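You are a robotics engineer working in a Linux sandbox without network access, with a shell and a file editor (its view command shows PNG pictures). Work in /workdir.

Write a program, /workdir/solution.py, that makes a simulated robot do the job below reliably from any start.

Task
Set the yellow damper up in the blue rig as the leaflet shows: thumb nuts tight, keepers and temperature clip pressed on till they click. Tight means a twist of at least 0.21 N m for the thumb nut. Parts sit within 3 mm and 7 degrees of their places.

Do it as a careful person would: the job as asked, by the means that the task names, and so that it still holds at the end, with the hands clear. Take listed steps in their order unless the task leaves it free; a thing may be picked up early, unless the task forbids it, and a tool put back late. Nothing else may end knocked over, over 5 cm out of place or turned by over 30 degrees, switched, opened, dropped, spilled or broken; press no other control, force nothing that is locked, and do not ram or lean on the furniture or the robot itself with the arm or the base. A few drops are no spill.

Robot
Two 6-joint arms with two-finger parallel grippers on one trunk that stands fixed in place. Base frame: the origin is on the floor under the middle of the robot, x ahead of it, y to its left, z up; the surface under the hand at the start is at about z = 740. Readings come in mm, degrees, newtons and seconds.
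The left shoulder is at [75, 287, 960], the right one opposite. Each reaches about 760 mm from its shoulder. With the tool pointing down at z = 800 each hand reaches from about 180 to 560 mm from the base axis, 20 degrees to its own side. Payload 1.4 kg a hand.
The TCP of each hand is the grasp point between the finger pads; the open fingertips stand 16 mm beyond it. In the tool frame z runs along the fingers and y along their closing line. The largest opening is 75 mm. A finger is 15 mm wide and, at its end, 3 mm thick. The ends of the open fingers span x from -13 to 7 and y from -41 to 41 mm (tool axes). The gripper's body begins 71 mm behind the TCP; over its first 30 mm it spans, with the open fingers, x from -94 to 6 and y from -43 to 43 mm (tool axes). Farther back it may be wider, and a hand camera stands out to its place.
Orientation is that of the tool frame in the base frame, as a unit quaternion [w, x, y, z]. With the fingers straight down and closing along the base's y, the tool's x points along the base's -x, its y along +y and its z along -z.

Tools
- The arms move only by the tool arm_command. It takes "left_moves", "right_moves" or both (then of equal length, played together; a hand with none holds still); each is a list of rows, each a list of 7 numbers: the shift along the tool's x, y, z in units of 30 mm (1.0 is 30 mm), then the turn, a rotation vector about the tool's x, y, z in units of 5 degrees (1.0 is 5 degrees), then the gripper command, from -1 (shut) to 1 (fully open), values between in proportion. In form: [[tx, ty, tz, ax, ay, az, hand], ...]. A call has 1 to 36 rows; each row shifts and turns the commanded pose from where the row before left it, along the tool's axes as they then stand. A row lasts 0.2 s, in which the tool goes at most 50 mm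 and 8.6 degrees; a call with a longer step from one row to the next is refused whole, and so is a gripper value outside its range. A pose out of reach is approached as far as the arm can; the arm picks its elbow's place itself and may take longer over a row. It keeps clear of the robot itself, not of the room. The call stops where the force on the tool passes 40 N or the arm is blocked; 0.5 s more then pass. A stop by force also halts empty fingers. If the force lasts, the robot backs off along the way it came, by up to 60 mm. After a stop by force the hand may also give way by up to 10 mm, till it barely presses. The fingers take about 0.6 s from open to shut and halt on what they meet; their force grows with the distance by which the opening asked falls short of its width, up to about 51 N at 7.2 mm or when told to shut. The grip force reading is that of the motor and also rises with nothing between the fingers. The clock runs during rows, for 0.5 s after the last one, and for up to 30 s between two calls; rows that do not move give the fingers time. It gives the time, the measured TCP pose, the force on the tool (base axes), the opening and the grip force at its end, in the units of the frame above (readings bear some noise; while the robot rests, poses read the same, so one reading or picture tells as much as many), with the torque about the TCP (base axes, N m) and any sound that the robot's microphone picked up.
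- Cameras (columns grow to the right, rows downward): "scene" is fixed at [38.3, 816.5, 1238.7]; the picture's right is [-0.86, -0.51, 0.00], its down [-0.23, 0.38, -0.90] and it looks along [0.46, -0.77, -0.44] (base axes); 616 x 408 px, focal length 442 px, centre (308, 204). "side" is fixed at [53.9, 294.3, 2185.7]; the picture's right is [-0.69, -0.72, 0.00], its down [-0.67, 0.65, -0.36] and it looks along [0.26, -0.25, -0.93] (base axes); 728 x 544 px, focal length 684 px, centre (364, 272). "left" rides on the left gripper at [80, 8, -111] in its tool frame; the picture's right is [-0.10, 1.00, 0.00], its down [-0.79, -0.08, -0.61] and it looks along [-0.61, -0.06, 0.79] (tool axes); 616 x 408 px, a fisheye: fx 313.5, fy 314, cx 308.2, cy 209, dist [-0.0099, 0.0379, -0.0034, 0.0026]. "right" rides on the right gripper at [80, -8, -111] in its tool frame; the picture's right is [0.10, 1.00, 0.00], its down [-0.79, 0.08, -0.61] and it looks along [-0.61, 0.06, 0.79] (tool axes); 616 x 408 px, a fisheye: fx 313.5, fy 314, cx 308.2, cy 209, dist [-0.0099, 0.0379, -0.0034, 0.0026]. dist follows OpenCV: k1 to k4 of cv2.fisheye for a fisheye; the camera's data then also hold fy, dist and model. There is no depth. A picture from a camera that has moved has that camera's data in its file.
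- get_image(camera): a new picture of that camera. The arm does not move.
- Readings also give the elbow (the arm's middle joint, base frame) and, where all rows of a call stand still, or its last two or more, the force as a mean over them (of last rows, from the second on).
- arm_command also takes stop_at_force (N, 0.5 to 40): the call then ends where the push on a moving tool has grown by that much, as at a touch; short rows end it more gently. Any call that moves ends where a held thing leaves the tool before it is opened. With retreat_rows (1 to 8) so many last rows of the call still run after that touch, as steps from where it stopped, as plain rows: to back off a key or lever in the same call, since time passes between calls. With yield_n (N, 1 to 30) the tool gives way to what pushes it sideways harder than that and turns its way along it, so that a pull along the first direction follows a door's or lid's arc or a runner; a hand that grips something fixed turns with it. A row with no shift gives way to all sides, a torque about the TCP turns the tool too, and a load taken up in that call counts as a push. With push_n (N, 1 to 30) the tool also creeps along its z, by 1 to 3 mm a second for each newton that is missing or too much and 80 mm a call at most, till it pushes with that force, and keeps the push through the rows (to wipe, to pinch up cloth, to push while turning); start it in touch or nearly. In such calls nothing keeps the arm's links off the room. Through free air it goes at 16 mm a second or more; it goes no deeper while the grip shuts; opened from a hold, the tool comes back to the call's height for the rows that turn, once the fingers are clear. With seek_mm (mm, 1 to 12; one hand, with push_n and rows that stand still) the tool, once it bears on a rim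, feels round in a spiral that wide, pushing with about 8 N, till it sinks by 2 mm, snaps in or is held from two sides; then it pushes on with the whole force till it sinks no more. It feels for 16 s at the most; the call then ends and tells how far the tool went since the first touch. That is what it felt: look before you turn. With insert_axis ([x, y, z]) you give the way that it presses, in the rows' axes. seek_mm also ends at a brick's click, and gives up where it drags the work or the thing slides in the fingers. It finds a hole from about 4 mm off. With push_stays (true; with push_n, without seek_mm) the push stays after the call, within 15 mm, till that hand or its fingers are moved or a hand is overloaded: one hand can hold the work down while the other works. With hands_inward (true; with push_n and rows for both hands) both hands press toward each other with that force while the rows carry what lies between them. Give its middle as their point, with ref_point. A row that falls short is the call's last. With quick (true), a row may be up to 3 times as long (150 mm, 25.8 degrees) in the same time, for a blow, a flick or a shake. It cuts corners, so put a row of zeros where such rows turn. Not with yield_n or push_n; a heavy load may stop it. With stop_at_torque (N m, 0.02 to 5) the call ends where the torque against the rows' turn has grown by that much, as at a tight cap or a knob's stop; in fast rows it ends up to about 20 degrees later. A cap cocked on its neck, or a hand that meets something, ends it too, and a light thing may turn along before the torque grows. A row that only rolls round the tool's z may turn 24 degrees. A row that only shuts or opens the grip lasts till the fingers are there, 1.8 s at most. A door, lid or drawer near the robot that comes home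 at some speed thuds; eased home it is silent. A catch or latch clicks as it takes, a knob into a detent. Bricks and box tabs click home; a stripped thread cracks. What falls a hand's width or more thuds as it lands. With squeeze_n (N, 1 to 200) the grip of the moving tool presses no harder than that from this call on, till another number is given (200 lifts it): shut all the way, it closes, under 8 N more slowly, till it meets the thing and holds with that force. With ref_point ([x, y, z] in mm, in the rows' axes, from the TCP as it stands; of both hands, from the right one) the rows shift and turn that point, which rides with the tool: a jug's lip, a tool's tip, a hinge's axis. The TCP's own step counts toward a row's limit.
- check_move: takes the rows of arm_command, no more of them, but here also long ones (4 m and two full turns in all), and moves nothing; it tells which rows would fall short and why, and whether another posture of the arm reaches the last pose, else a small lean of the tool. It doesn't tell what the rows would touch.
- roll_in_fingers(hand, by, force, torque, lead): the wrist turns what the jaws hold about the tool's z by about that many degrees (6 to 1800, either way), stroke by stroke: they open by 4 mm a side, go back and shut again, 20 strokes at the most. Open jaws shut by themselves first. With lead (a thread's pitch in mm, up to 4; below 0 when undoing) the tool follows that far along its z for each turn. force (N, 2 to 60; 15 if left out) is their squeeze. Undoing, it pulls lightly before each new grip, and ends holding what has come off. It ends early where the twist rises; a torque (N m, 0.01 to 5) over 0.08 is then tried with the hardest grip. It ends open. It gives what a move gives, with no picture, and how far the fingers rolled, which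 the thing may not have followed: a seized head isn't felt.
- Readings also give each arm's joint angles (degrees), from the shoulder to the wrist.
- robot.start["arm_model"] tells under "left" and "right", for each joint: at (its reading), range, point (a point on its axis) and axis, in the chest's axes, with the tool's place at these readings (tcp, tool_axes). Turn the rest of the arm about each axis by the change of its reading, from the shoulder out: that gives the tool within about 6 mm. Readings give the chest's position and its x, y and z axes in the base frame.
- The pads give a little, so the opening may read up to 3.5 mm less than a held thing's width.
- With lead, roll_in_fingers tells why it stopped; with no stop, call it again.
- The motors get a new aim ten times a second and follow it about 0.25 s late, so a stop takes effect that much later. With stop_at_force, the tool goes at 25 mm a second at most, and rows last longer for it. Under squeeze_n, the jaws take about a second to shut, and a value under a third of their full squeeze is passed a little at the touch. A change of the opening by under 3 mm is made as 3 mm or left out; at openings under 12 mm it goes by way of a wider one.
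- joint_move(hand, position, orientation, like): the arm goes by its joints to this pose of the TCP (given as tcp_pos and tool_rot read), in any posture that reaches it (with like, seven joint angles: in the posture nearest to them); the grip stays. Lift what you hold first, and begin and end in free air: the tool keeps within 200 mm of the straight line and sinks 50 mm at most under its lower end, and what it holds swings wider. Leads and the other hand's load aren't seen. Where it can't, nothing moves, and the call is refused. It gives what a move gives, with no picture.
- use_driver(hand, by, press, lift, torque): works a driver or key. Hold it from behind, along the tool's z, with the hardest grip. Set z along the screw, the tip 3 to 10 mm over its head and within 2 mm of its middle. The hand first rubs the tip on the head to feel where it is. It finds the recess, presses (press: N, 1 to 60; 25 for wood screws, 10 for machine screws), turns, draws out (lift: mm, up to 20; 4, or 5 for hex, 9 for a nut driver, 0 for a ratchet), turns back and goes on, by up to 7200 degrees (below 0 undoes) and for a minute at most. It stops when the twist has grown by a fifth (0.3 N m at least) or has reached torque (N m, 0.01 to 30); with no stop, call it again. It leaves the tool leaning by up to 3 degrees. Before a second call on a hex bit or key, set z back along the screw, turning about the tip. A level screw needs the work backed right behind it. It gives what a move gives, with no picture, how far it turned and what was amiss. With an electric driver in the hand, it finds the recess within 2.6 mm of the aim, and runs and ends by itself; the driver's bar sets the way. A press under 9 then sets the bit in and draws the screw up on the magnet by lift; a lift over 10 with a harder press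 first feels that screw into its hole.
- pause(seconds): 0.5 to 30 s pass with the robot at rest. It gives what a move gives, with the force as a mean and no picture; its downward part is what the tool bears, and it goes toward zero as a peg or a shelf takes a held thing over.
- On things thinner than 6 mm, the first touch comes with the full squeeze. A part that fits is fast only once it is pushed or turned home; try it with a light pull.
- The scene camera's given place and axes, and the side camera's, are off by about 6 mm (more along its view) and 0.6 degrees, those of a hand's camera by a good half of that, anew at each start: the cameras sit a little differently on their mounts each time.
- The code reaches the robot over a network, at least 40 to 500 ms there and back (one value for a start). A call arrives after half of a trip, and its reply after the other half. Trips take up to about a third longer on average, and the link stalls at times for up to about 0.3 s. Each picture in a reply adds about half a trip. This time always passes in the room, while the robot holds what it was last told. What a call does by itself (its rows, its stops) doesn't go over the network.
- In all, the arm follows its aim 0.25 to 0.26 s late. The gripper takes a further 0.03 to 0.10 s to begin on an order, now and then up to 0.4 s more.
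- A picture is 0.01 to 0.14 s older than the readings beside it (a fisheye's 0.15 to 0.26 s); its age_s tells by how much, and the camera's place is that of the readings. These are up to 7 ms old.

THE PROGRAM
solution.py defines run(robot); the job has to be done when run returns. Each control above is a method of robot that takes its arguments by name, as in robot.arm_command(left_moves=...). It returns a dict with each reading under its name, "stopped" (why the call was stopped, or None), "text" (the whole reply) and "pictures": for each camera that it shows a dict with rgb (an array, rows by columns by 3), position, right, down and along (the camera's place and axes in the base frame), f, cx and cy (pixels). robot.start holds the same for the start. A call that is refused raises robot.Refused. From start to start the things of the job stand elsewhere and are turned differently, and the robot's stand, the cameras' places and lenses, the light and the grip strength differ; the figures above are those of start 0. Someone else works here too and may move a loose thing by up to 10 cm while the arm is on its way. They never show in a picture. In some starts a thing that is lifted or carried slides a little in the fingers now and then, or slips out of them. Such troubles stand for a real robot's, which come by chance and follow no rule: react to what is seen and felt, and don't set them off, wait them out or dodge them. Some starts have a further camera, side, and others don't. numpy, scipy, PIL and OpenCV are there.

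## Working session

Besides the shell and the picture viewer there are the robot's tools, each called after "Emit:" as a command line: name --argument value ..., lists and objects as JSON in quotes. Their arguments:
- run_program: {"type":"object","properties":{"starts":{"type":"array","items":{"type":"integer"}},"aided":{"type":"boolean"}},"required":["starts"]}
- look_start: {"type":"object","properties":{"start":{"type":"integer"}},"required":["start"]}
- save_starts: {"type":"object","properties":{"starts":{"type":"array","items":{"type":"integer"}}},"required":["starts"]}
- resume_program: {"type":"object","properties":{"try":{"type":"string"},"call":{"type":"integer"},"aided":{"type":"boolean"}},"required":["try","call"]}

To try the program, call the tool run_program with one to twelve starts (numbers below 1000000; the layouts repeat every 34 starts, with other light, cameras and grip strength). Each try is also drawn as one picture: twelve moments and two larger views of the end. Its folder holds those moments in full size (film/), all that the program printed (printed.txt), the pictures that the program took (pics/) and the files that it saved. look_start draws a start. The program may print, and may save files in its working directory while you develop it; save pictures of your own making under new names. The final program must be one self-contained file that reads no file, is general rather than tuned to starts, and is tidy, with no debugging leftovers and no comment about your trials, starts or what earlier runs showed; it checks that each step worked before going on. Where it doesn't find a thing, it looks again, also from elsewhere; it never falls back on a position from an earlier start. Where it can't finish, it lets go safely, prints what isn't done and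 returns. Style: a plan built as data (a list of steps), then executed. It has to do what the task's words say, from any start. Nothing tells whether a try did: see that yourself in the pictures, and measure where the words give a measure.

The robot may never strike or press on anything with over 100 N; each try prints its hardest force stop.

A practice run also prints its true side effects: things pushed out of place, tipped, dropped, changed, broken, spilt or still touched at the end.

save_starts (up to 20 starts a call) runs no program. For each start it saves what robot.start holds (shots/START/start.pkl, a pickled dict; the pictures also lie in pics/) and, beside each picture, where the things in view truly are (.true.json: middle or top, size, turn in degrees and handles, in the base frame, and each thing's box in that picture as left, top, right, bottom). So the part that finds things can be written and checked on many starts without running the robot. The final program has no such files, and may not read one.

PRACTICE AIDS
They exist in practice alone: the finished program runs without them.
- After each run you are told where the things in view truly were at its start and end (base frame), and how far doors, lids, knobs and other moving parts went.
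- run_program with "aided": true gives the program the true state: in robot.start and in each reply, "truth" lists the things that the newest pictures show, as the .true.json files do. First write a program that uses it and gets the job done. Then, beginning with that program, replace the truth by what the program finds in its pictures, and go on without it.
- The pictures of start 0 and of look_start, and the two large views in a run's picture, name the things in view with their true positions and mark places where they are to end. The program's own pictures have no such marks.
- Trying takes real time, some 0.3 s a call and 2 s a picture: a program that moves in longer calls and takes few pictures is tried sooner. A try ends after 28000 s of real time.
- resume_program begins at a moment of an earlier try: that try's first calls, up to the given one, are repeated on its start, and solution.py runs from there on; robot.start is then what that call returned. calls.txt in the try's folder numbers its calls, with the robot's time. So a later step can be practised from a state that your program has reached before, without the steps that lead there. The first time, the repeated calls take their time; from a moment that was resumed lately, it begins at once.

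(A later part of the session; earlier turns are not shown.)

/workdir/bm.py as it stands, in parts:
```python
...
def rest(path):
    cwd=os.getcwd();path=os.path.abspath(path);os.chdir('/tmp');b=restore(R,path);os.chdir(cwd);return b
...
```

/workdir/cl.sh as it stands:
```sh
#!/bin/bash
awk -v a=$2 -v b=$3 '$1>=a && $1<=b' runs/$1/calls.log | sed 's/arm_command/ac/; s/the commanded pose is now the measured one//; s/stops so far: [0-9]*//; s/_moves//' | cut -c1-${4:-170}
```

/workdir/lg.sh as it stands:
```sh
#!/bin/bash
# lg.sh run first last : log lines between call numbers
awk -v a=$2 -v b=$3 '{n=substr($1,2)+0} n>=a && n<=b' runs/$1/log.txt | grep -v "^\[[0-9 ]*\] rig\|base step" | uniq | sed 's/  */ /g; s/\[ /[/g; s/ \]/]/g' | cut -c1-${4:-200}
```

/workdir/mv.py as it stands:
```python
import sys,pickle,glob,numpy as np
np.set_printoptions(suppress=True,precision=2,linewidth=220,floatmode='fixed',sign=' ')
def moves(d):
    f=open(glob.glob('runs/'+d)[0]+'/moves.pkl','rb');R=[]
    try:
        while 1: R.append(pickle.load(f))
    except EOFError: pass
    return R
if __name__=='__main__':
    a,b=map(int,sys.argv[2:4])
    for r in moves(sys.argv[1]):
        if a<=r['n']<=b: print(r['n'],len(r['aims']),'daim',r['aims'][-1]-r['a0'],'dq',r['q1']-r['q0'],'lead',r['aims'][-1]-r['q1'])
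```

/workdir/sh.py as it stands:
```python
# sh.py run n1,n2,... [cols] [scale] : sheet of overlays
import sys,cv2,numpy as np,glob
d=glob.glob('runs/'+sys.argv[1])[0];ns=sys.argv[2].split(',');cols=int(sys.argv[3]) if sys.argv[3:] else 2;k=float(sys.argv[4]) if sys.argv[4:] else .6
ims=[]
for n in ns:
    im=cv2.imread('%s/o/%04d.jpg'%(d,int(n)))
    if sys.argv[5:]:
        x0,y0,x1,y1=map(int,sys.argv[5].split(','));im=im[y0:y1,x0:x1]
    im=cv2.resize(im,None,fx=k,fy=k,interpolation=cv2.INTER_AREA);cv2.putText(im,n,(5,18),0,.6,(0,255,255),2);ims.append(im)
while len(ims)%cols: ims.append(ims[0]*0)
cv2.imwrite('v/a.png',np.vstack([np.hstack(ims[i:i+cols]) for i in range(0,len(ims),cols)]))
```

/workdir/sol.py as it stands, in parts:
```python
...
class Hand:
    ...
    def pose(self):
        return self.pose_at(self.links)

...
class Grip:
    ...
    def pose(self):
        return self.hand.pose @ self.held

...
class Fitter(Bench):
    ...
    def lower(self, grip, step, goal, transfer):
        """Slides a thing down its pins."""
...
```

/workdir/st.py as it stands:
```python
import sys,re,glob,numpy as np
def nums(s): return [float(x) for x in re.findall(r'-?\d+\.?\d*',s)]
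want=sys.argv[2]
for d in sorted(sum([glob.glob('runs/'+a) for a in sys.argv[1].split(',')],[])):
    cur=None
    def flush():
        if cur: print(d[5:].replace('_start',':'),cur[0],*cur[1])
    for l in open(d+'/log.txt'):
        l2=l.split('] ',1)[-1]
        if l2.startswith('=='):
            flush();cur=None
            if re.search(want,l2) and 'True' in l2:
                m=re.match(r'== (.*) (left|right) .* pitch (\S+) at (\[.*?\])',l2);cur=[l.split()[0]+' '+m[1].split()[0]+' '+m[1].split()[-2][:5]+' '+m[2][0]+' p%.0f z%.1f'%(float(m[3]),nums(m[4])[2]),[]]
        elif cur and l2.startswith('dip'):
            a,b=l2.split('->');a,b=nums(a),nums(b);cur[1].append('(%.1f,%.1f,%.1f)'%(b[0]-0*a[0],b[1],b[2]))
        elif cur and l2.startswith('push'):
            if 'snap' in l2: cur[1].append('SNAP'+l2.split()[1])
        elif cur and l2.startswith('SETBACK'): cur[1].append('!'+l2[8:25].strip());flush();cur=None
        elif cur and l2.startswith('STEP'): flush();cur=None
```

```bash
cd /workdir; ./lg.sh 043_start55 930 1050 170 | grep -v "held step"; echo; ./lg.sh 043_start59 1022 1190 170| grep -v "held step"
```

```text
[930 1799] == temperature clip on the green band left 5.32 24.00 True 0.00 pitch 15.00 at [0. 0. 44.] [-159.49 -180.78 -0.]
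[934 1804] pick look step [0.4 -0.98 0.36 0. 0. 0.26] sup 0.57 n 301
[938 1811] shut 23.00 24.00 [0.54 -0.55 0.85 -0.28 -0.09 -0.07]
[951 1830] dip [0.74 0.28 0.] [2.51 -0.31 0.09 0.75] -> [-1.44 0.74 -6.2] [-0.2 -0.9 0.8]
[952 1832] down [-1.11 1.93 1.53 0.27 0.5 0.39] [2. -0.7 3.1]
[953 1834] push 18 [-1.31 1.97 1.34 0.28 0.53 0.39] [0.1 -0.4 4.3]
[954 1837] push 26 [-2.19 2.17 0.34 0.31 0.69 0.3] [0.7 -0.6 0.4]
[955 1840] push 34 [-2.4 2.55 -0.13 0.4 0.69 0.21] [-1.7 0.3 1.7]
[956 1842] push 42 [-2.33 2.6 -0.13 0.41 0.67 0.21] [-0.6 -0.2 2.8]
[957 1844] push 50 [-3.3 3.19 -2.97 0.57 0.98 0.21] [0.9 -1.3 8.6]
[959 1847] push 58 [-2.31 2.98 -1.46 0.5 0.63 0.2] [-0.9 0.5 6.2]
[959 1847] SETBACK it didn't click
[973 1870] after step [-1.47 2.27 0.5 -0.2 -0.16 0.24] sup 0.46 n 509 [0.46, 0.46, 0.25, 0.24, 0.22, 0.2, 0.18]
[973 1870] == temperature clip on the green band left 7.08 24.00 True 0.00 pitch 4.80 at [0. 0. 44.] [-1.47 88.61 54.5]
[977 1875] pick look step [-0.37 0.47 -0.31 0. -0. 0.1] sup 0.50 n 257
[981 1882] shut 23.20 24.00 [0.5 -0.42 -0.8 0.09 -0.3 -0.31]
[981 1882] down [0. 0. 0.19 0. 0. 0.] [-0.1 0.5 3.8]
[982 1884] push 18 [0. 0. 0.19 0. 0. 0.] [-2.3 -0.3 3.6]
[983 1887] push 26 [0. 0. 0.19 0. 0. 0.] [-1.5 0.8 2.2]
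[984 1890] push 34 [-0.17 0.02 0.08 0. 0.02 0.] [-0.2 -0.2 2.3]
[985 1893] push 42 [-0.52 0.08 -0.2 0.01 0.07 0.] [-1.6 0.7 3.7]
[986 1895] push 50 [-0.52 0.26 -0.89 0.05 0.02 -0.] [-0.8 -0.1 6.6]
[988 1898] push 58 [-0.29 0.24 -1. 0.04 -0.09 -0.] [-1.9 0.6 5.8]
[988 1898] SETBACK it didn't click
[1002 1920] after step [-1.25 2.26 0.62 -0.2 -0.27 0.1] sup 0.45 n 508 [0.45, 0.45, 0.26, 0.25, 0.22, 0.21, 0.16]
[1002 1920] == temperature clip on the green band left 7.28 24.00 True 0.00 pitch -4.80 at [0. 4. 44.] [-1.25 88.6 54.62]
[1006 1925] pick look step [-0.08 1.01 -0.23 -0. 0. -0.13] sup 0.48 n 239
[1009 1930] shut 23.00 24.00 [0.85 -0.32 -0.97 -0.05 0.01 -0.12]
[1009 1930] down [0. 0. 0.39 0. 0. 0.] [0.3 -0.4 4.6]
[1010 1932] push 18 [-0. -0.01 0.38 -0. 0. 0.] [-0.4 0. 3.1]
[1011 1935] push 26 [-0.27 0.08 0.19 0.01 0.04 0.] [-0.5 -0.8 4.2]
[1012 1938] push 34 [-0.24 0.07 0.21 0.01 0.04 0.] [-0.3 -0.3 4.5]
[1013 1940] push 42 [-0.36 0.11 0.1 0.01 0.05 0.] [-1.8 0.1 1.4]
[1014 1942] push 50 [-0.26 -0.77 -0.66 -0.2 0.08 0.01] [0.1 -1.2 8.3]
[1016 1946] push 58 [-0.38 -0.19 -1.14 -0.07 0.05 0.] [-0.5 -1.3 6.7]
[1016 1946] SETBACK it didn't click
[1030 1967] after step [-1.16 2.33 0.51 -0.1 -0.17 0.21] sup 0.35 n 499 [0.35, 0.2, 0.19, 0.19, 0.22, 0.2, 0.2]
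[1046 1992] missing ['temperature clip']

[1022 1957] == temperature clip on the green band left 9.66 24.00 True 0.00 pitch 30.00 at [0. 0. 44.] [-160.74 -79.28 0.]
[1026 1962] pick look step [-0.39 -0.69 0.18 0. 0. -0.12] sup 0.64 n 318
[1029 1967] shut 23.10 24.00 [0.03 0.33 -0.15 -0.11 0.02 0.03]
[1063 2020] dip [-4.1 0.76 0.] [7.38 0.96 0.17 0.14] -> [-2. 0.4 -6.79] [0. 0. 0.5]
[1064 2022] down [0.25 -1.4 1.97 -0.1 0.03 0.08] [6.1 -1.3 1.]
[1065 2025] push 18 [-1.94 -1.36 2.33 -0.16 0.11 -0.03] [-5.5 1.4 -0.9]
[1066 2028] push 26 [-1.85 1.44 0.28 0.58 0.12 -0.03] [-3.6 1.2 -0.1]
[1067 2031] push 34 [-2.09 1.59 0.67 0.59 0.17 -0.02] [-5.5 1.1 -0.5]
[1068 2034] push 42 [-4.64 4.42 -6. 1.3 0.73 0.04] [-0.7 -0.1 5.8]
[1070 2037] push 50 [-3.71 3.89 -3.62 1.15 0.38 -0.06] [-5.6 1.8 2.4]
[1072 2040] push 58 [-4.94 4.48 -6.33 1.26 0.44 -0.22] [-5.1 0.3 2.]
[1072 2040] SETBACK it didn't click
[1085 2060] after step [-0.75 3.7 0.49 -0.6 -1.15 -0.86] sup 0.50 n 578 [0.5, 0.35, 0.27, 0.17, 0.16, 0.13, 0.15]
[1085 2060] == temperature clip on the green band left 12.01 20.00 True 0.00 pitch 26.15 at [0. 0. 38.] [-1.73 90.11 54.49]
[1089 2068] pick look step [0.31 1.33 0.28 0. 0. -0.79] sup 0.48 n 227
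[1094 2076] shut 19.20 20.00 [0.41 1.29 -0.91 0.23 -0.08 0.05]
[1094 2076] down [0. 0. 0.76 0. 0. 0.] [-0.8 -0.3 4.]
[1095 2079] push 18 [-0.19 0.06 0.15 -0.01 -0.03 -0.] [-0.9 -0.3 2.5]
[1096 2082] push 26 [-0.22 0.08 -0.04 -0.01 -0.03 -0.] [-2.1 -0.3 2.9]
[1097 2085] push 34 [-0.77 0.24 -0.88 0.04 0.12 -0.] [-1.7 -0.8 7.6]
[1099 2088] push 42 [-2.18 0.95 -2.19 0.16 0.28 0.03] [-1.1 0. 6.3]
[1101 2091] push 50 [-2.13 1.17 -2.1 0.21 0.26 0.06] [-1.8 1.7 6.6]
[1103 2095] push 58 [-7.55 2.31 -8.99 0.47 1.49 0.02] [2.2 0. 10.1]
[1103 2095] SETBACK it didn't click
[1116 2117] after step [-0.7 6.23 0.3 -0.08 0.03 -1.44] sup 0.51 n 576 [0.51, 0.24, 0.21, 0.17, 0.18, 0.15, 0.11]
[1116 2117] == temperature clip on the green band left 14.42 45.40 True 0.00 pitch -5.09 at [-0. -2. 24.] [-1.68 92.64 54.3]
[1120 2124] pick look step [1.03 1.51 0.61 -0. -0. 0.52] sup 0.50 n 264
[1129 2139] shut 44.90 45.40 [0.11 0.72 -0.34 0.15 -0.05 0.2]
[1129 2139] down [0. 0. 0.91 0. 0. 0.] [-4.6 1.9 1.7]
[1130 2142] push 18 [-0.28 0.41 0.27 0.08 -0.15 0.] [-1.5 1.1 1.2]
[1131 2145] push 26 [-0.53 0.45 -0.02 0.09 -0.14 0.] [-4. 0.4 1.2]
[1132 2148] push 34 [0.06 0.36 0.78 0.11 -0.02 0.] [-3.2 1.4 0.6]
[1133 2150] push 42 [-2.26 2.02 -4.64 0.55 0.44 0.01] [-0.6 -0.1 4.8]
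[1135 2154] push 50 [-1.5 1.7 -3.27 0.4 -0.2 0.] [-3.5 1.3 1.7]
[1137 2157] push 58 [-5.68 3.33 -10.12 0.81 0.63 0.01] [-4.4 0.4 5.9]
[1137 2157] SETBACK it didn't click
[1151 2182] dip [0.52 -0.84 0.] [2.82 -0.37 -0.16 -0.16] -> [-1.16 0.34 -0.4] [-1.4 -0.1 5.1]
[1154 2187] == temperature clip on the green band left 10.64 45.40 True 0.00 pitch -5.00 at [0. 2. 24.] [-241.25 80.41 0.]
[1158 2191] pick look step [0.17 0.32 -0.4 -0. 0. 0.33] sup 0.44 n 290
[1161 2196] shut 44.90 45.40 [-0.22 -0.41 -0.84 0.12 0.06 -0.11]
[1186 2239] dip [-0.09 0.43 0.] [4.31 0.68 0.01 -0.43] -> [-1.91 0.36 -6.98] [-4.2 2. 0.1]
[1187 2240] down [-0.17 -1.12 3.62 -0.28 0.02 0.49] [4.8 -1.2 2.1]
[1188 2243] push 18 [-1.09 -0.86 4.25 -0.27 0.1 0.5] [-6.3 -0.3 0.2]
[1189 2246] push 26 snap [-2.14 1.53 0.26 0.38 0.11 0.61] [-6.2 0.2 -2.2]
```

```bash
cd /workdir; ls runs/043_start55/o | sed -n '/0940/,/1032/p' | tr '\n' ' '; ls runs/043_start55/o | awk -F. '$1>940 && $1<1032' | tr '\n' ' '; python sh.py 043_start55 946,969,973,977 2 1.2 300,80,900,520; cat cz.py | head -20
```

```text
0943.jpg 0946.jpg 0973.jpg 0977.jpg 1002.jpg 1006.jpg 1030.jpg from dev import *
def views_of(d):
    f=open('runs/'+d+'/views.pkl','rb');R=[]
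    try:
        while 1: R.append(pickle.load(f))
    except EOFError: pass
    return R
def mk(r):
    v=View.__new__(View);v.rgb=cv2.imdecode(r['png'],1);v.free=cv2.imdecode(r['free'],0);v.pose=r['pose'];v.focal=r['focal'];v.centre=r['centre'];v.lens=r['lens'];v.labels=None;return v
if __name__=='__main__':
    ims=[]
    for r in views_of('037_start0')+views_of('036_start0'):
        if r['bodies'][0][0]=='temperature clip' and len(ims)<12:
            v=mk(r);c=v.project(apply(r['bodies'][0][1],(0,0,24))).astype(int)
            x0,y0=np.clip(c-(85,85),0,(616-170,408-170))
            im=cv2.resize(v.rgb[y0:y0+170,x0:x0+170,::-1],None,fx=2.2,fy=2.2,interpolation=cv2.INTER_CUBIC)
            im=(255*(im/255.)**.7).astype(np.uint8)
            cv2.putText(im,str(r['n']),(5,18),0,.6,(0,255,255),2);ims.append(im)
    cv2.imwrite('v/a.png',np.vstack([np.hstack(ims[i:i+4]) for i in range(0,12,4)]))[ WARN:0@0.017] global loadsave.cpp:275 findDecoder imread_('runs/043_start55/o/0969.jpg'): can't open/read file: check file path/integrity
Traceback (most recent call last):
  File "/workdir/sh.py", line 8, in <module>
    x0,y0,x1,y1=map(int,sys.argv[5].split(','));im=im[y0:y1,x0:x1]
                                                   ~~^^^^^^^^^^^^^
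TypeError: 'NoneType' object is not subscriptable
```

```bash
cd /workdir; python sh.py 043_start55 946,973,977,1030 2 1.0 250,60,950,560; grep -h "after step" runs/043_start{49,50,52,53,54,56,59}/log.txt | awk 'NF>20' | grep -c . ; for s in 49 50 52 53 54 56 59; do grep -B1 "STEP 14 ok" runs/043_start$s/log.txt | head -1 | cut -c1-90; done
```

```text
122
[1311 2706] after step [-0.82  0.55  0.11  0.17 -0.07 -0.77] sup 0.39 n 226 [0.39, 0.38, 0
[888 1834] after step [ 0.39  0.65 -0.14 -0.01  0.09  0.6 ] sup 0.52 n 252 [0.52, 0.51, 0.
[1076 2079] after step [ 0.36 -0.05  0.28  0.13  0.13  0.24] sup 0.63 n 262 [0.63, 0.63, 0
[1000 1907] after step [ 0.64 -0.39  0.51  0.15  0.13  0.34] sup 0.58 n 263 [0.58, 0.57, 0
[1109 1987] after step [-0.12  0.04 -0.1   0.04  0.06 -0.14] sup 0.51 n 250 [0.51, 0.49, 0
[1013 1990] after step [-0.48  0.29  0.01  0.06  0.08  0.92] sup 0.59 n 256 [0.59, 0.58, 0
[1194 2252] after step [-0.24  0.61  0.22  0.01  0.05  0.28] sup 0.50 n 251 [0.5, 0.49, 0.
```

View /workdir/v/a.png

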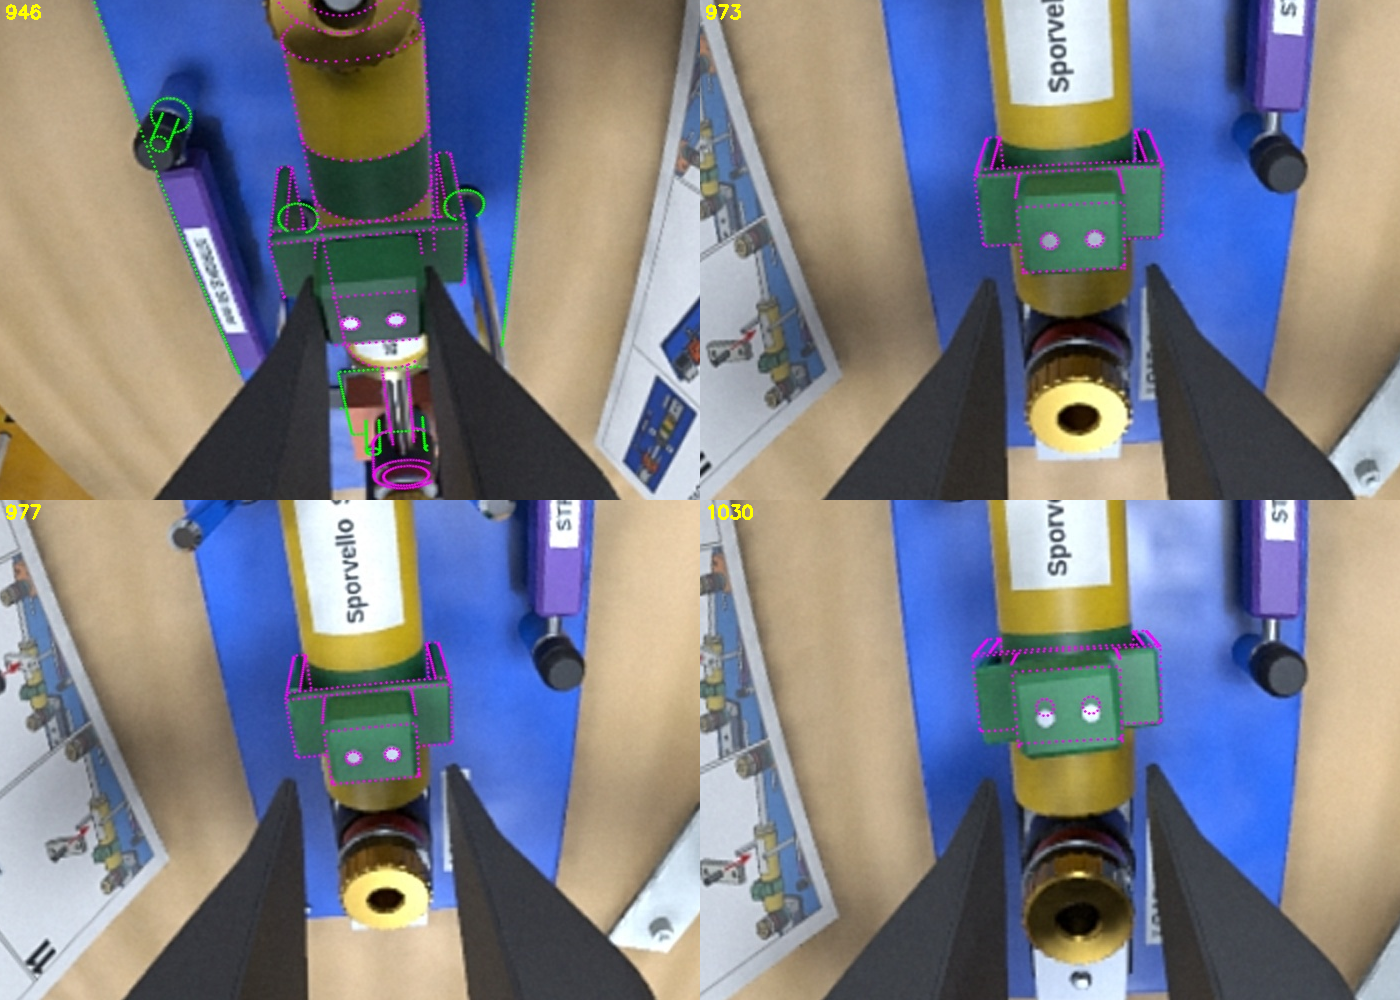

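```bash
cd /workdir; for s in 043_start{49,50,52,53,54,56} 039_start{13,14,23,26}; do echo $s $(awk '/== temperature.*True/{f=1} /STEP 14/{f=0} f' runs/$s/log.txt | grep "down\|snap" | sed 's/  */ /g; s/\[ /[/g' | awk '{printf "%s %s %s %s %s %s | ", $3,$4,$5,$6,$7,$8}'); done; ./lg.sh 043_start54 960 1000 150; echo; ./lg.sh 043_start58 477 560 170 | grep -v "held step"
```

```text
043_start49 down [0.2 0.38 1.32 -0.21 -0.34 | push 26 snap [-0.36 0.4 -0.74 |
043_start50 down [0.19 -0.07 1.63 -0.11 -0.04 | push 34 snap [0.61 -0.3 0.4 |
043_start52 down [-0.07 -0.28 0.96 -0.23 0.32 | push 34 snap [-0.19 -0.23 -0.68 |
043_start53 down [0.37 -2.01 1.1 0.04 0.13 | push 26 snap [-0.23 -1.85 -0.22 |
043_start54 down [-0.28 -0.82 1.47 -0. 0.22 | push 34 snap [-0.4 -0.55 -0.21 |
043_start56 down [0.28 -0.38 2.15 -0.1 0.15 | push 26 snap [-0.56 -0.09 0.5 |
039_start13 down [-0.01 1.64 1.38 0.27 0.13 | push 34 snap [0.09 0.55 -0.32 |
039_start14 down [0.12 2.1 0.3 0.41 -0.32 | push 18 snap [0.53 1.61 0.68 |
039_start23 down [-0.25 0.66 1.16 -0.17 0.35 | push 26 snap [-0.31 0.68 -0.13 |
039_start26 down [0.46 -3.05 2.24 -0.39 -0. | push 34 snap [-2.15 -2.54 -0.44 |
[964 1736] held step [0.01 -0.04 0.06 0.39 0.1 0.] sup 0.52 n 40
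[967 1738] held step [-0.06 -0.07 0.04 0.3 0.08 0.] sup 0.42 n 39
[978 1755] dip [-0.12 0.42 0.] [3.28 0.4 0.14 0.26] -> [-1.35 -0.13 -4.51] [-3.7 1.3 4.3]
[978 1755] down [-1.35 -0.13 3.99 1.12 1.31 -0.18] [-3.7 1.3 4.3]
[979 1758] push 18 [-1.57 -1.66 3.56 0.66 1.44 -0.25] [-1.5 1.8 4.6]
[980 1760] push 26 [-1.41 -2.84 3.04 0.09 1.54 -0.86] [-1.3 0.7 2.4]
[981 1762] push 34 [-1.34 -2.84 3.04 0.01 1.53 -0.81] [-1.2 0.5 4.]
[982 1765] push 42 [-1.32 -2.76 2.94 -0.03 1.47 -0.8] [-1.5 0.5 3.]
[983 1767] push 50 [-0.89 -3.64 2.23 -0.42 1.41 -0.7] [0.2 0.5 5.4]
[985 1770] push 58 [-1.17 -3.61 1.75 -0.55 1.42 -0.66] [0. 0.9 6.]
[985 1770] SETBACK it didn't click
[998 1789] after step [0.19 0.28 1.64 -0.07 0.05 0.] sup 0.70 n 178 [0.7, 0.7, 0.69, 0.3]
[998 1789] == keeper on the left stud left 4.32 16 True 0.00 pitch 5.04 at [0. 0. 12.5] [-65.81 92.28 43.64]

[477 984] after step [0.55 -0.1 0.81 -0.01 0.11 -0.] sup 0.51 n 227 [0.51, 0.5, 0.51, 0.42, 0.39, 0.31, 0.27, 0.18, 0.22, 0.21, 0.19, 0.15, 0.16, 0.12]
[477 984] STEP 5 ok cpu 7.27 [([517.0, 225.0, 806.0], 0.0, 0, [793.0, 820.0]), ([633.0, 4.0, 753.0], -10.0, 0, [740.0, 767.0])]
[477 984] checkpoint c6
[477 984] == bush in the eye on the crosshead pin left 10.90 29 True 0.00 pitch 50.00 at [0. 0. 24.] [118.22 -73.48 -0.]
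[481 996] pick look step [2.16 1.32 -1.77 -0. 0. -0.] sup 0.60 n 203
[493 1018] shut 27.80 29 [0.71 -0.75 1.02 0.12 -0.22 -0.35]
[505 1037] dip [-0.4 0.13 0.] [3.62 0.03 -0.02 0.] -> [-0.91 -0.37 -4.16] [-1.6 1.5 4.1]
[506 1040] down [11.15 -9.02 26.86 -2.11 -3.34 -0.07] [0.1 1.5 4.6]
[509 1045] shake left 5.25 [0. 45. 15.]
[513 1053] pick look step [2.45 0.13 -0.64 -0. 0. 0.05] sup 0.62 n 380
[525 1076] shut 35.40 36 [0.42 -0.06 0.65 0.41 -0.41 0.38]
[527 1077] before [1.29 0.03 0. -0.04 -0.03 0.23]
[529 1093] shaken [1.77 -0.3 3.19 -0.03 0.1 -0.11] [3.4 -0.3 -3.1]
[540 1111] after step [0.94 -0.11 1.36 0.05 0.15 0.] sup 0.23 n 218 [0.23, 0.23, 0.19, 0.14, 0.14, 0.14, 0.16, 0.13, 0.14, 0.12, 0.13, 0.1, 0.17, 0.17]
[548 1123] after step [0.5 -0.07 1.46 0.04 0.14 -0.] sup 0.24 n 218 [0.24, 0.23, 0.16, 0.14, 0.15, 0.17, 0.16, 0.13, 0.13, 0.11, 0.12, 0.09, 0.12, 0.11]
[548 1123] SETBACK it doesn't sit in its place
[556 1135] after step [0.27 -0. 1.61 0.01 0.1 0.] sup 0.23 n 218 [0.23, 0.23, 0.14, 0.13, 0.15, 0.15, 0.15, 0.12, 0.14, 0.15, 0.13, 0.11, 0.15, 0.15]
```

```bash
cd /workdir; grep -h SETBACK runs/043_start{49,55,56,58,46,52,53,59}/log.txt | tr '\n' ';' | sed 's/SETBACK//g' | cut -c1-1500; echo; ./lg.sh 043_start49 84 150 150; ./cl.sh 043_start49 88 102 130
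```

```text
[97 230]  something is in the hand's way;[124 283]  something is in the hand's way;[496 1042]  it isn't where it was;[116 231]  stopped in row 6 (left hand): the held thing left the tool; the commanded pose is now the measured one;[307 559]  something is in the hand's way;[959 1847]  it didn't click;[988 1898]  it didn't click;[1016 1946]  it didn't click;[1195 2230]  it is nowhere to be seen;[1271 2354]  it is nowhere to be seen;[1343 2470]  it is nowhere to be seen;[159 330]  something is in the hand's way;[332 678]  the fingers didn't shut on it as they should;[548 1123]  it doesn't sit in its place;[724 1462]  it is nowhere to be seen;[800 1606]  it is nowhere to be seen;[876 1749]  it is nowhere to be seen;[952 1889]  it is nowhere to be seen;[1028 2030]  it is nowhere to be seen;[446 863]  it has slid too far in the fingers;[527 1000]  stopped in row 6 (left hand): the held thing left the tool; the commanded pose is now the measured one;[812 1567]  it is nowhere to be seen;[872 1673]  it is nowhere to be seen;[932 1791]  no hand can take it;[932 1791]  no hand can take it;[932 1791]  no hand can take it;[932 1791]  no hand can take it;[151 305]  stopped in row 8 (right hand): the held thing left the tool; the commanded pose is now the measured one;[1152 2222]  it isn't where it was;[878 1680]  it isn't where it was;[88 184]  it isn't where it was;[1072 2040]  it didn't click;[1103 2095]  it didn't click;[1137 2157]  it didn't click;

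[84 172] calibrated 23 71.71 [0.19 -0.01 -0.01 -0.21 0.07 -0.18 -1.56 -1.02 -0.67 0. 0.56 -0.37 -0.59 0.34 -0. -0.56 0.46 -0.9 0.05 -0.4 -0.23 -0.01 0
[84 172] washer 0.26 636 [-0.31 -0.11 -0. 0. 0. 0.]
[84 172] washer 0.22 639 [0.05 0.15 -0. -0. 0. 0.]
[84 172] missing []
[84 172] checkpoint c0
[84 172] bring forward keeper [101.56 142.18 0.] inf [-240. -60. 0.]
[88 212] pick look step [4.12 0.23 -1.18 -0. -0. -0.] sup 0.63 n 88
[97 230] SETBACK something is in the hand's way
[108 249] missing []
[108 249] bring forward keeper [103.31 142.42 -0.] inf [-240. -60. 0.]
[112 259] pick look step [0.1 0.03 -0.23 -0. -0. -0.] sup 0.61 n 89
[124 283] SETBACK something is in the hand's way
[139 307] missing []
[139 307] bring forward keeper [102.3 142.98 -0.] inf [-240. -60. 0.]
[143 318] pick look step [0.29 -0.49 0.08 0. 0. -0.] sup 0.57 n 89
89 ac 214.8 left [718.2, 221.7, 771.8] F[-1.7, 0.2, 1.3] T[0.02, -0.01, 0.05] w26.2 {'left': 6} 
90 ac 216.6 left [715.8, 221.0, 763.4] F[0.0, 0.0, 2.0] T[0.04, -0.04, -0.01] w26.2 {'left': 5} 
91 ac 218.5 left [711.8, 221.5, 759.6] F[-0.2, 0.8, 0.6] T[0.02, -0.02, -0.01] w26.2 {'left': 5} 
92 ac 220.4 left [701.9, 221.6, 725.5] F[-0.3, -0.4, 1.0] T[-0.02, 0.05, -0.03] w26.2 {'left': 5} 
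93 ac 222.3 left [722.5, 218.7, 746.8] F[2.7, 0.1, 0.0] T[-0.01, 0.05, -0.03] w26.2 {'left': 5} 
94 ac 224.2 left [719.5, 217.2, 746.6] F[-0.8, -0.2, 0.7] T[-0.04, -0.03, 0.02] w26.2 {'left': 5} 
95 ac 226.0 left [713.3, 215.2, 747.6] F[0.1, 0.7, 1.4] T[-0.05, 0.06, -0.02] w26.2 {'left': 5} 
96 ac 227.9 left [721.1, 217.8, 746.9] F[2.2, 0.0, 0.0] T[0.02, 0.03, 0.01] w26.2 {'left': 5} 
97 ac 229.8 left [716.3, 219.8, 747.1] F[-0.2, -0.7, 0.4] T[-0.03, -0.07, -0.04] w26.2 {'left': 5} 
98 ac 231.3 left [716.1, 218.6, 747.0] F[1.2, 0.1, 0.4] T[0.02, 0.02, 0.01] w26.2 {'left': 3} 
99 ac 232.8 left [716.1, 218.6, 747.0] F[1.8, -0.1, -0.1] T[0.01, 0.02, 0.02] w26.2 {'left': 3} 
100 ac 234.9 left [709.0, 218.3, 764.8] F[-1.5, 0.5, -1.6] T[0.0, -0.06, 0.01] w26.2 {'left': 6} 
101 joint_move 236.2 left [722.7, 217.6, 804.2] F[-2.1, 0.4, 1.2] T[0.01, -0.06, 0.03] w26.2 {} 
102 ac 240.4 left [607.7, 195.5, 778.7] F[6.2, -1.3, -0.7] T[0.05, -0.02, 0.0] w26.2 {'left': 16} 
```

```bash
cd /workdir; python - <<'E'
from mv import *
for r in moves('043_start49'):
    if 86<=r['n']<=97 or 113<=r['n']<=124 or 144<=r['n']<=156: print(r['n'],len(r['aims']),'aim',r['aims'][-1][1:4],'daim',(r['aims'][-1]-r['a0'])[1:4],'dq',(r['q1']-r['q0'])[1:4],'lead',(r['aims'][-1]-r['q1'])[1:4])
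E
sed -n 1,62p src/b_arm.py
```

```text
86 30 aim [ 74.38  42.04  21.67] daim [ 61.74 -52.86 -51.08] dq [ 61.06 -52.48 -49.32] lead [ 1.62 -1.05 -1.19]
89 5 aim [ 81.34  31.55  26.11] daim [  6.97 -10.49   4.44] dq [  7.27 -12.89   3.93] lead [ 1.16  1.64 -0.71]
90 3 aim [ 82.12  31.55  26.92] daim [ 0.77  0.00  0.81] dq [ 0.50  0.58 -0.48] lead [ 1.43  1.06  0.59]
91 3 aim [ 82.12  31.55  27.88] daim [ 0.00  0.00  0.95] dq [ 0.42 -0.62  1.43] lead [ 1.01  1.68  0.12]
92 4 aim [ 87.26  23.88  29.87] daim [ 5.14 -7.67  1.99] dq [ 7.02 -8.26  4.85] lead [-0.86  2.26 -2.75]
93 3 aim [ 87.26  20.30  29.87] daim [ 0.00 -3.58  0.00] dq [ 0.13 -2.50 -3.04] lead [-0.99  1.18  0.29]
94 3 aim [ 87.26  19.59  31.56] daim [ 0.00 -0.70  1.70] dq [-0.23  0.12  0.88] lead [-0.76  0.35  1.11]
95 3 aim [ 87.26  18.77  32.69] daim [ 0.00 -0.83  1.13] dq [ 0.89 -2.95  3.82] lead [-1.65  2.47 -1.58]
96 3 aim [ 87.26  18.77  30.68] daim [ 0.00  0.00 -2.02] dq [-0.77  2.81 -4.20] lead [-0.88 -0.34  0.61]
97 3 aim [ 87.26  18.00  33.31] daim [ 0.00 -0.76  2.63] dq [-0.44  0.16  1.67] lead [-0.44 -1.26  1.57]
113 5 aim [ 79.73  34.24  24.81] daim [ 5.01 -6.13  2.39] dq [ 4.70 -5.25  1.44] lead [ 1.69 -1.85 -0.16]
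114 3 aim [ 79.73  34.24  22.62] daim [ 0.00  0.00 -2.19] dq [ 0.06 -0.60 -1.97] lead [ 1.64 -1.26 -0.38]
115 3 aim [ 79.73  34.24  25.11] daim [ 0.00  0.00  2.49] dq [ 0.15 -0.30  0.97] lead [ 1.48 -0.96  1.14]
116 3 aim [ 79.73  34.24  25.81] daim [ 0.00  0.00  0.71] dq [ 0.37 -0.80  1.52] lead [ 1.12 -0.16  0.33]
117 4 aim [ 84.65  27.38  27.45] daim [ 4.92 -6.85  1.64] dq [ 3.50 -4.79  1.81] lead [ 2.54 -2.22  0.15]
118 3 aim [ 85.03  27.38  24.93] daim [ 0.38  0.00 -2.52] dq [ 0.68 -0.90 -2.19] lead [ 2.23 -1.32 -0.18]
119 3 aim [ 85.31  27.38  27.01] daim [ 0.28  0.00  2.08] dq [ 0.47  0.09  0.20] lead [ 2.04 -1.41  1.70]
120 3 aim [ 85.31  27.38  27.52] daim [ 0.00  0.00  0.51] dq [ 1.18 -2.51  1.89] lead [ 0.85  1.10  0.31]
121 3 aim [ 85.31  26.85  28.36] daim [ 0.00 -0.54  0.84] dq [ 0.30 -0.56  0.49] lead [ 0.55  1.12  0.66]
122 3 aim [ 85.31  26.20  29.16] daim [ 0.00 -0.65  0.80] dq [-0.23  0.46 -0.24] lead [ 0.78  0.02  1.70]
123 3 aim [ 85.31  25.26  30.02] daim [ 0.00 -0.94  0.86] dq [ 0.72 -1.51  0.77] lead [ 0.06  0.59  1.80]
124 3 aim [ 85.31  24.63  30.94] daim [ 0.00 -0.63  0.91] dq [ 2.17 -3.99  3.22] lead [-2.11  3.95 -0.52]
144 6 aim [ 79.12  35.75  24.00] daim [ 5.04 -5.81  2.46] dq [ 4.54 -4.60  1.08] lead [ 1.79 -1.65 -0.08]
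145 3 aim [ 79.12  35.75  22.00] daim [ 0.00  0.00 -2.00] dq [ 0.09 -0.36 -1.24] lead [ 1.70 -1.29 -0.84]
146 3 aim [ 79.12  35.75  23.74] daim [ 0.00  0.00  1.74] dq [-0.27  0.54 -0.43] lead [ 1.97 -1.83  1.33]
147 3 aim [ 79.12  35.75  24.32] daim [ 0.00  0.00  0.59] dq [ 0.47 -0.86  1.01] lead [ 1.50 -0.97  0.91]
148 4 aim [ 84.28  28.07  27.31] daim [ 5.16 -7.68  2.99] dq [ 4.60 -7.33  3.06] lead [ 2.06 -1.32  0.84]
149 3 aim [ 84.65  28.07  25.82] daim [ 0.37  0.00 -1.49] dq [ 1.46 -2.39  1.03] lead [ 0.97  1.08 -1.69]
150 3 aim [ 84.65  28.07  27.34] daim [ 0.00  0.00  1.53] dq [-0.57  1.51 -0.61] lead [ 1.54 -0.43  0.45]
151 3 aim [ 84.65  28.07  25.57] daim [ 0.00  0.00 -1.78] dq [ 0.63 -1.26  0.35] lead [ 0.91  0.83 -1.67]
152 1 aim [ 84.65  28.07  25.57] daim [ 0.00  0.00  0.00] dq [-1.31  2.70 -1.50] lead [ 2.22 -1.87 -0.17]
153 6 aim [ 76.91  32.23  29.22] daim [-7.74  4.16  3.65] dq [-3.25  2.50  2.92] lead [-2.26 -0.21  0.56]
155 22 aim [ 33.09 123.04 -10.01] daim [-43.82  90.82 -39.23] dq [-46.88  89.88 -37.59] lead [ 0.84  0.77 -1.31]
# ---------------------------------------------------------------- arm kinematics

SIDES = {"left": 1.0, "right": -1.0}
LOWEST = np.array([-148.0, -88.0, 13.8, -88.0, 2.0, -118.0])
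HIGHEST = np.array([173.0, 118.0, 175.0, 88.0, 178.0, 118.0])
BENT = 32.0  # the elbow angle below which the arm is hard to steer
UPPER_ARM, FOREARM, FOREARM_BEND, WRIST_LINK = 264.0, np.hypot(245, 60), np.arctan2(60, 245), 74.0
WRIST_IN_TOOL = np.array([-44.0, 0.0, -166.3])


def dot(first, second):
    return (first * second).sum(-1, keepdims=True)


def shoulder(side):
    return np.array([60.0, 300.0 * side, 960.0])


def skeleton(side, joints):
    """For joint angles (..., 6): the tool's poses, a point on each joint's axis, and those axes."""
    q1, q2, q3, q4, q5, q6 = np.moveaxis(np.radians(joints)[..., None], -2, 0)
    out = X * np.cos(q1) - side * Y * np.sin(q1)
    across = np.cross(Z, out)

    def raised(angle):
        return out * np.sin(angle) + Z * np.cos(angle)

    base = shoulder(side) + 20 * out
    elbow = base + UPPER_ARM * raised(q2)
    cuff = elbow + FOREARM * raised(q2 + q3 - FOREARM_BEND)
    link, back = raised(q2 + q3 + q4), raised(q2 + q3 + q4 + np.pi / 2)
    wrist = cuff + WRIST_LINK * link
    z = link * np.sin(q5) - side * across * np.cos(q5)
    x = back * np.cos(q6) - side * np.cross(z, back) * np.sin(q6)
    poses = np.zeros(x.shape[:-1] + (4, 4))
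    poses[..., :3, :] = np.stack([x, np.cross(z, x), z, wrist - WRIST_IN_TOOL[0] * x - WRIST_IN_TOOL[2] * z], -1)
    poses[..., 3, 3] = 1
    return (poses, np.stack([base - 20 * out, base, elbow, cuff, wrist, wrist], -2),
            np.stack([0 * out - side * Z, across, across, across, -side * back, -side * z], -2))


def forward(side, joints):
    return skeleton(side, joints)[0]


def backward(side, poses):
    """Joint angles for tool poses (..., 4, 4). Out of reach, the elbow comes out overstretched."""
    x, z = poses[..., :3, 0], poses[..., :3, 2]
    reach = poses[..., :3, 3] + WRIST_IN_TOOL[0] * x + WRIST_IN_TOOL[2] * z - shoulder(side)
    radius = norm(reach[..., :2])[..., None]
    out = reach * (1, 1, 0) / radius
    pitch = np.arctan2(dot(z, out), z[..., 2:]) % (2 * np.pi)
    q5 = np.arccos(np.clip(-side * dot(z, np.cross(Z, out)), -1, 1))
    far, high = radius - 20 - WRIST_LINK * np.sin(pitch), reach[..., 2:] - WRIST_LINK * np.cos(pitch)
    cosine = (far ** 2 + high ** 2 - UPPER_ARM ** 2 - FOREARM ** 2) / (2 * UPPER_ARM * FOREARM)
    bend = np.arccos(np.clip(cosine, -1, 1)) - np.maximum(cosine - 1, 0)
    q2 = np.arctan2(far, high) - np.arctan2(FOREARM * np.sin(bend), UPPER_ARM + FOREARM * np.cos(bend))
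    q3 = bend + FOREARM_BEND
    back = out * np.cos(pitch) - Z * np.sin(pitch)
    q6 = -side * np.arctan2(dot(np.cross(back, x), z), dot(back, x))
    q1 = -side * np.arctan2(out[..., 1:2], out[..., :1])
    return np.degrees(np.concatenate([q1, q2, q3, pitch - q2 - q3, q5, q6], -1))
```

```bash
cd /workdir; python - <<'E'
from mv import *
for d,a,b in (('043_start55',298,307),('043_start56',150,159)):
  for r in moves(d):
    if a<=r['n']<=b: print(r['n'],len(r['aims']),'q',r['q1'][1:3],'daim',(r['aims'][-1]-r['a0']),'lead',(r['aims'][-1]-r['q1']),'F',r['F'])
E
./lg.sh 043_start55 280 310 150; ./lg.sh 043_start56 140 160 150; ./lg.sh 043_start58 315 356 150;  ./lg.sh 043_start46 429 447 150
```

```text
298 6 q [ 48.07  85.58] daim [-0.11 -8.32 -3.98  3.56 -2.99  0.27] lead [ 0.34 -3.68 -2.48 -0.49 -2.23  0.75] F [ 0.10 -0.50 -7.70]
300 17 q [  41.09  103.44] daim [ -2.14  -3.97  19.64 -34.92  17.06  36.19] lead [-0.32 -0.67 -0.71 -4.95 -1.06  0.84] F [ 0.00  0.40 -3.70]
303 6 q [  42.89  107.81] daim [ -0.48   1.96   5.02 -11.38   0.10   1.98] lead [-0.43 -0.51 -0.05 -6.21 -1.05  1.12] F [-0.90  0.70 -5.00]
304 3 q [  43.27  108.21] daim [-0.09  0.44  0.00 -0.33 -1.45  0.22] lead [-0.47 -0.44 -0.45 -4.94 -2.41  0.74] F [-0.70 -0.10 -3.70]
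305 3 q [  43.30  108.19] daim [ 0.00  0.00  0.00  1.81  0.00 -1.38] lead [-0.39 -0.48 -0.43 -3.22 -2.22 -0.14] F [ 0.20 -0.70 -3.80]
306 3 q [  43.31  108.21] daim [ 0.00  0.00  0.00  0.63 -0.20  1.23] lead [-0.39 -0.48 -0.45 -2.60 -2.41  1.00] F [-0.50  0.40 -1.70]
307 3 q [  43.33  108.18] daim [ 0.00  0.00  0.00  0.63 -0.19  0.18] lead [-0.36 -0.50 -0.43 -2.05 -2.52  1.18] F [ 0.20  0.50 -3.40]
150 3 q [ 62.35  58.62] daim [ 0.00  0.00  0.00 -0.41 -1.58 -0.03] lead [-0.30  1.21  0.43 -0.78 -0.64 -0.55] F [-0.10  0.10  1.20]
151 3 q [ 64.33  56.47] daim [ 0.33  2.31 -4.01  1.70 -0.07  0.16] lead [-0.03  1.54 -1.43  1.11 -0.52 -0.38] F [-6.30  0.90  0.80]
152 3 q [ 64.54  55.98] daim [ 0.00  0.29  0.00  0.40 -0.13  0.00] lead [-0.03  1.63 -0.94  1.10 -0.65 -0.38] F [-2.60  0.70  0.00]
153 3 q [ 64.58  55.97] daim [ 0.00  0.31  0.00  0.57 -0.23  0.00] lead [-0.08  1.90 -0.93  1.34 -0.87 -0.39] F [-3.20  1.40  0.30]
154 3 q [ 65.21  55.60] daim [ 0.00  0.47  0.00  0.28 -0.21  0.00] lead [-0.10  1.74 -0.56  0.70 -0.77 -0.39] F [-6.10  1.30  1.40]
155 3 q [ 65.37  55.22] daim [ 0.00  0.00  0.00 -1.70  1.46  0.00] lead [-0.06  1.58 -0.18 -1.32  0.48 -0.39] F [-2.40  1.00  2.90]
156 3 q [ 65.38  55.21] daim [ 0.00  0.00  0.00 -0.53  0.11  0.00] lead [-0.01  1.57 -0.16 -1.84  0.60 -0.39] F [-3.90  0.40  2.70]
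157 3 q [ 65.42  55.14] daim [ 0.00  0.00  0.00 -0.52  0.20  0.00] lead [-0.09  1.54 -0.09 -2.38  0.70 -0.39] F [-0.90  0.10  3.80]
158 3 q [ 65.42  55.13] daim [ 0.00  0.00  0.00 -0.47  0.00  0.00] lead [-0.05  1.53 -0.09 -2.85  0.68 -0.39] F [-2.50  0.90  3.40]
159 3 q [ 65.44  55.10] daim [ 0.00  0.00  0.00 -0.47  0.00  0.00] lead [-0.05  1.51 -0.06 -3.17  0.68 -0.39] F [-0.20 -0.60  4.70]
[283 514] dip [0.61 0.13 0.] [2.06 -0.04 -0.25 -1.02] -> [-0.9 -1.02 -7.2] [-1.5 -1. 0.4]
[284 517] down [-0.41 1.13 3.87 0.03 0.03 0.26] [0.1 0.2 1.]
[289 522] after step [-0.53 0.52 -0.39 -0.05 0.04 -0.] sup 0.57 n 77 [0.57, 0.55, 0.25, 0.16, 0.18, 0.18, 0.07, 0.05, 0.06, 0.13, 0.13, 0.13, 0.05, 0.
[289 522] STEP 3 ok cpu 5.15 [([465.0, 275.0, 786.0], 45.0, 0, [780.0, 792.0]), ([464.0, 26.0, 786.0], -170.0, 0, [780.0, 792.0])]
[289 522] checkpoint c4
[289 522] == damper on both pins right 53.31 36 False 0.00 pitch 38.16 at [0.28 25. 18.96] [-245.91 0.56 -0.]
[293 535] pick look step [1.12 -0.17 -1.26 -0. -0. -0.25] sup 0.49 n 329
[297 542] shut 36.00 36 [-0.67 -1.36 -1.4 -0.39 -0.59 -0.16]
[302 551] held step [-0.58 0.03 0.43 -3.75 0.98 1.61] sup 0.33 n 221
[307 559] SETBACK something is in the hand's way
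[140 287] after step [-0.72 0.18 -0.5 -0.2 0.2 0.51] sup 0.75 n 290 [0.75, 0.75, 0.23, 0.22, 0.2, 0.3, 0.3, 0.29, 0.16]
[140 287] STEP 1 ok cpu 4.74 [([515.0, -37.0, 795.0], -89.0, 0, [760.0, 831.0])]
[140 287] checkpoint c2
[140 287] == spacer on the load cell pin left 4.01 29 True 0.00 pitch 25.00 at [0. -0. 11.] [102.69 124.45 0.]
[146 307] pick look step [0.72 0.1 0.29 0. 0. -0.] sup 0.71 n 157
[159 330] SETBACK something is in the hand's way
[316 637] after step [-0.32 0.78 0.06 -0.03 0.07 -0.] sup 0.55 n 77 [0.55, 0.54, 0.21, 0.21, 0.14, 0.13, 0.07, 0.1, 0.09, 0.14, 0.15, 0.14, 0.13, 0.15
[316 637] STEP 3 ok cpu 5.66 [([517.0, 225.0, 786.0], 145.0, 0, [780.0, 792.0]), ([515.0, -24.0, 786.0], 77.0, 0, [780.0, 792.0])]
[316 637] checkpoint c4
[316 637] bring forward keeper [108.45 -156.57 -0.] 19.11 [-140. -140. 0.]
[323 662] pick look step [3.46 -0.48 -1.57 0. -0. -0.] sup 0.79 n 75
[331 676] shut 0.00 16 [-0.45 1.01 -1.14 0.23 0.25 0.43]
[332 678] SETBACK the fingers didn't shut on it as they should
[351 721] missing []
[351 721] == damper on both pins left 8.93 36 True 0.00 pitch -4.95 at [0.42 25. 15.03] [-246.6 -30.14 0.]
[429 830] after step [-0.49 -0.25 -0.13 -0.2 -0.1 -0.] sup 0.61 n 86 [0.61, 0.59, 0.22, 0.12, 0.13]
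[429 830] STEP 7 ok cpu 4.06 [([613.0, 225.0, 821.0], -156.0, 0, [820.0, 823.0]), ([528.0, 376.0, 760.0], -109.0, 0, [759.0, 762.0])]
[429 830] checkpoint c8
[429 830] == washer on the crosshead pin left 12.75 32 True 0.00 pitch 50.00 at [0. 0. 3.] [-86.15 298.83 19.]
[433 839] pick look step [-0.32 0.62 -1.15 -0. 0. 0.] sup 0.56 n 139
[441 853] shut 30.20 32 [-0.05 0.1 -0.08 0.04 -0.23 0.06]
[446 863] held step [-0.83 0.24 -0.93 1.39 4.99 0.04] sup 0.81 n 99
[446 863] SETBACK it has slid too far in the fingers
```

```bash
cd /workdir
grep -h "\] down" runs/043_*/log.txt | sed 's/\[//g' | awk '{d=sqrt($4*$4+$5*$5); if(d>3) print d,$0}' | sort -n | cut -c1-70 | tail -12; cat src/c_shape.py | sed -n 60,136p; ./lg.sh 043_start52 149 175 140; python - <<'E'
from bm import *
for c in ('c4','c5'):
    b=rest('runs/043_start58/%s.pkl'%c);print([t.pose[:3,3] for t in b.loose if t.kind is KEEPER])
E
```

```text
3.01095 398 714] down  2.73 -1.27 -0.27  0.09  0.22  0.2 ] -4.9  0.3 -
3.20178 210 419] down  3.17  0.45  5.43 -0.05 -0.56 -0.04] -0.2  0.4  
4.61203 1080 2096] down 3.68 2.78 2.1  0.54 0.07 0.23] -3.3 -2.3  1.6]
4.70568 340 639] down  4.45 -1.53  0.4  -0.02 -0.39 -0.12] -5.5  1.9 -
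14.3416 506 1040] down 11.15 -9.02 26.86 -2.11 -3.34 -0.07] 0.1 1.5 4.
        return self

    @property
    def reach(self):
        """How far the shape goes from its origin."""
        return norm(self.points).max()

    @property
    def middle(self):
        return self.points.mean(0)

    def edges(self, eye):
        """Points and tangents of all edges, with the cylinders' outlines as seen from eye."""
        points, tangents = [self.points], [self.tangents]
        for spine, radius, axis in self.outlines:
            toward = eye - spine[0]
            toward = toward - (toward @ axis) * axis
            distance = norm(toward)
            if distance > 1.5 * radius:
                cosine = radius / distance
                across = np.cross(axis, toward) * np.sqrt(1 - cosine ** 2)
                for side in (1, -1):
                    points.append(spine + (toward * cosine + side * across) * cosine)
                    tangents.append(np.broadcast_to(axis, spine.shape))
        return np.vstack(points), np.vstack(tangents)

    def hides(self, eye, points, grow=-0.25):
        """Which of the points lie behind the solids, grown by a margin, as seen from eye."""
        rays = points - eye
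        rays = np.where(np.abs(rays) < 1e-9, 1e-9, rays)
        hidden = np.zeros(len(points), bool)
        for low, high in self.boxes:
            first, second = (low - grow - eye) / rays, (high + grow - eye) / rays
            enter, leave = np.minimum(first, second).max(1), np.maximum(first, second).min(1)
            hidden |= (enter < leave) & (enter < 1) & (leave > 0)
        for foot, radius, length, axis in self.cylinders:
            across = [(axis + 1) % 3, (axis + 2) % 3]
            start, step = (eye - foot)[across], rays[:, across]
            a, b = (step * step).sum(1), step @ start
            root = np.sqrt(np.maximum(b * b - a * (start @ start - (radius + grow) ** 2), 0))
            first = (foot[axis] - grow - eye[axis]) / rays[:, axis]
            second = (foot[axis] + length + grow - eye[axis]) / rays[:, axis]
            enter = np.maximum(np.minimum(first, second), (-b - root) / a)
            leave = np.minimum(np.maximum(first, second), (-b + root) / a)
            hidden |= (enter < leave) & (enter < 1) & (leave > 0)
        return hidden

    def skin(self, spacing):
        """Points all over the solids' surfaces."""
        def steps(low, high):
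            return np.linspace(low, high, int(np.ceil((high - low) / spacing)) + 1)

        faces = []
        for box, axis in itertools.product(self.boxes, range(3)):
            lines = [box[:, axis] if other == axis else steps(*box[:, other]) for other in range(3)]
            faces.append(np.stack(np.meshgrid(*lines), -1).reshape(-1, 3))
        for foot, radius, length, axis in self.cylinders:
            rims = [(radius, along) for along in steps(0, length)]
            rims += itertools.product(steps(0, radius)[:-1], (0, length))
            for size, along in rims:
                angles = steps(0, 2 * np.pi * size) / max(size, 1e-9)
                faces.append(foot + np.insert(size * np.c_[np.cos(angles), np.sin(angles)], axis, along, 1))
        return np.vstack(faces)

    def distance(self, points):
        """How far each point is from the solids (negative inside)."""
        nearest = np.full(points.shape[:-1], np.inf)
        gaps = [np.maximum(low - points, points - high) for low, high in self.boxes]
        for foot, radius, length, axis in self.cylinders:
            offset = points - foot
            gaps.append(np.stack([norm(np.delete(offset, axis, -1)) - radius,
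                                  np.abs(offset[..., axis] - length / 2) - length / 2], -1))
        for gap in gaps:
            nearest = np.minimum(nearest, norm(np.maximum(gap, 0)) + np.minimum(gap.max(-1), 0))
        return nearest


[151 305] SETBACK stopped in row 8 (right hand): the held thing left the tool; the commanded pose is now the measured one
[171 339] missing []
[171 339] == crosshead on the carriage right 21.43 9.60 False 0.00 pitch 30.00 at [0. 0. 36.] [93.71 -204.69 -0.]
[175 362] pick look step [-0.13 -0.35 -0.51 -0. 0. -0.17] sup 0.71 n 324
[array([ 73.13, 245.82,  -0.  ]), array([ 108.45, -156.57,   -0.  ])]
[array([ 73.13, 245.82,  -0.  ]), array([ 130.65, -183.01,    0.  ])]
```

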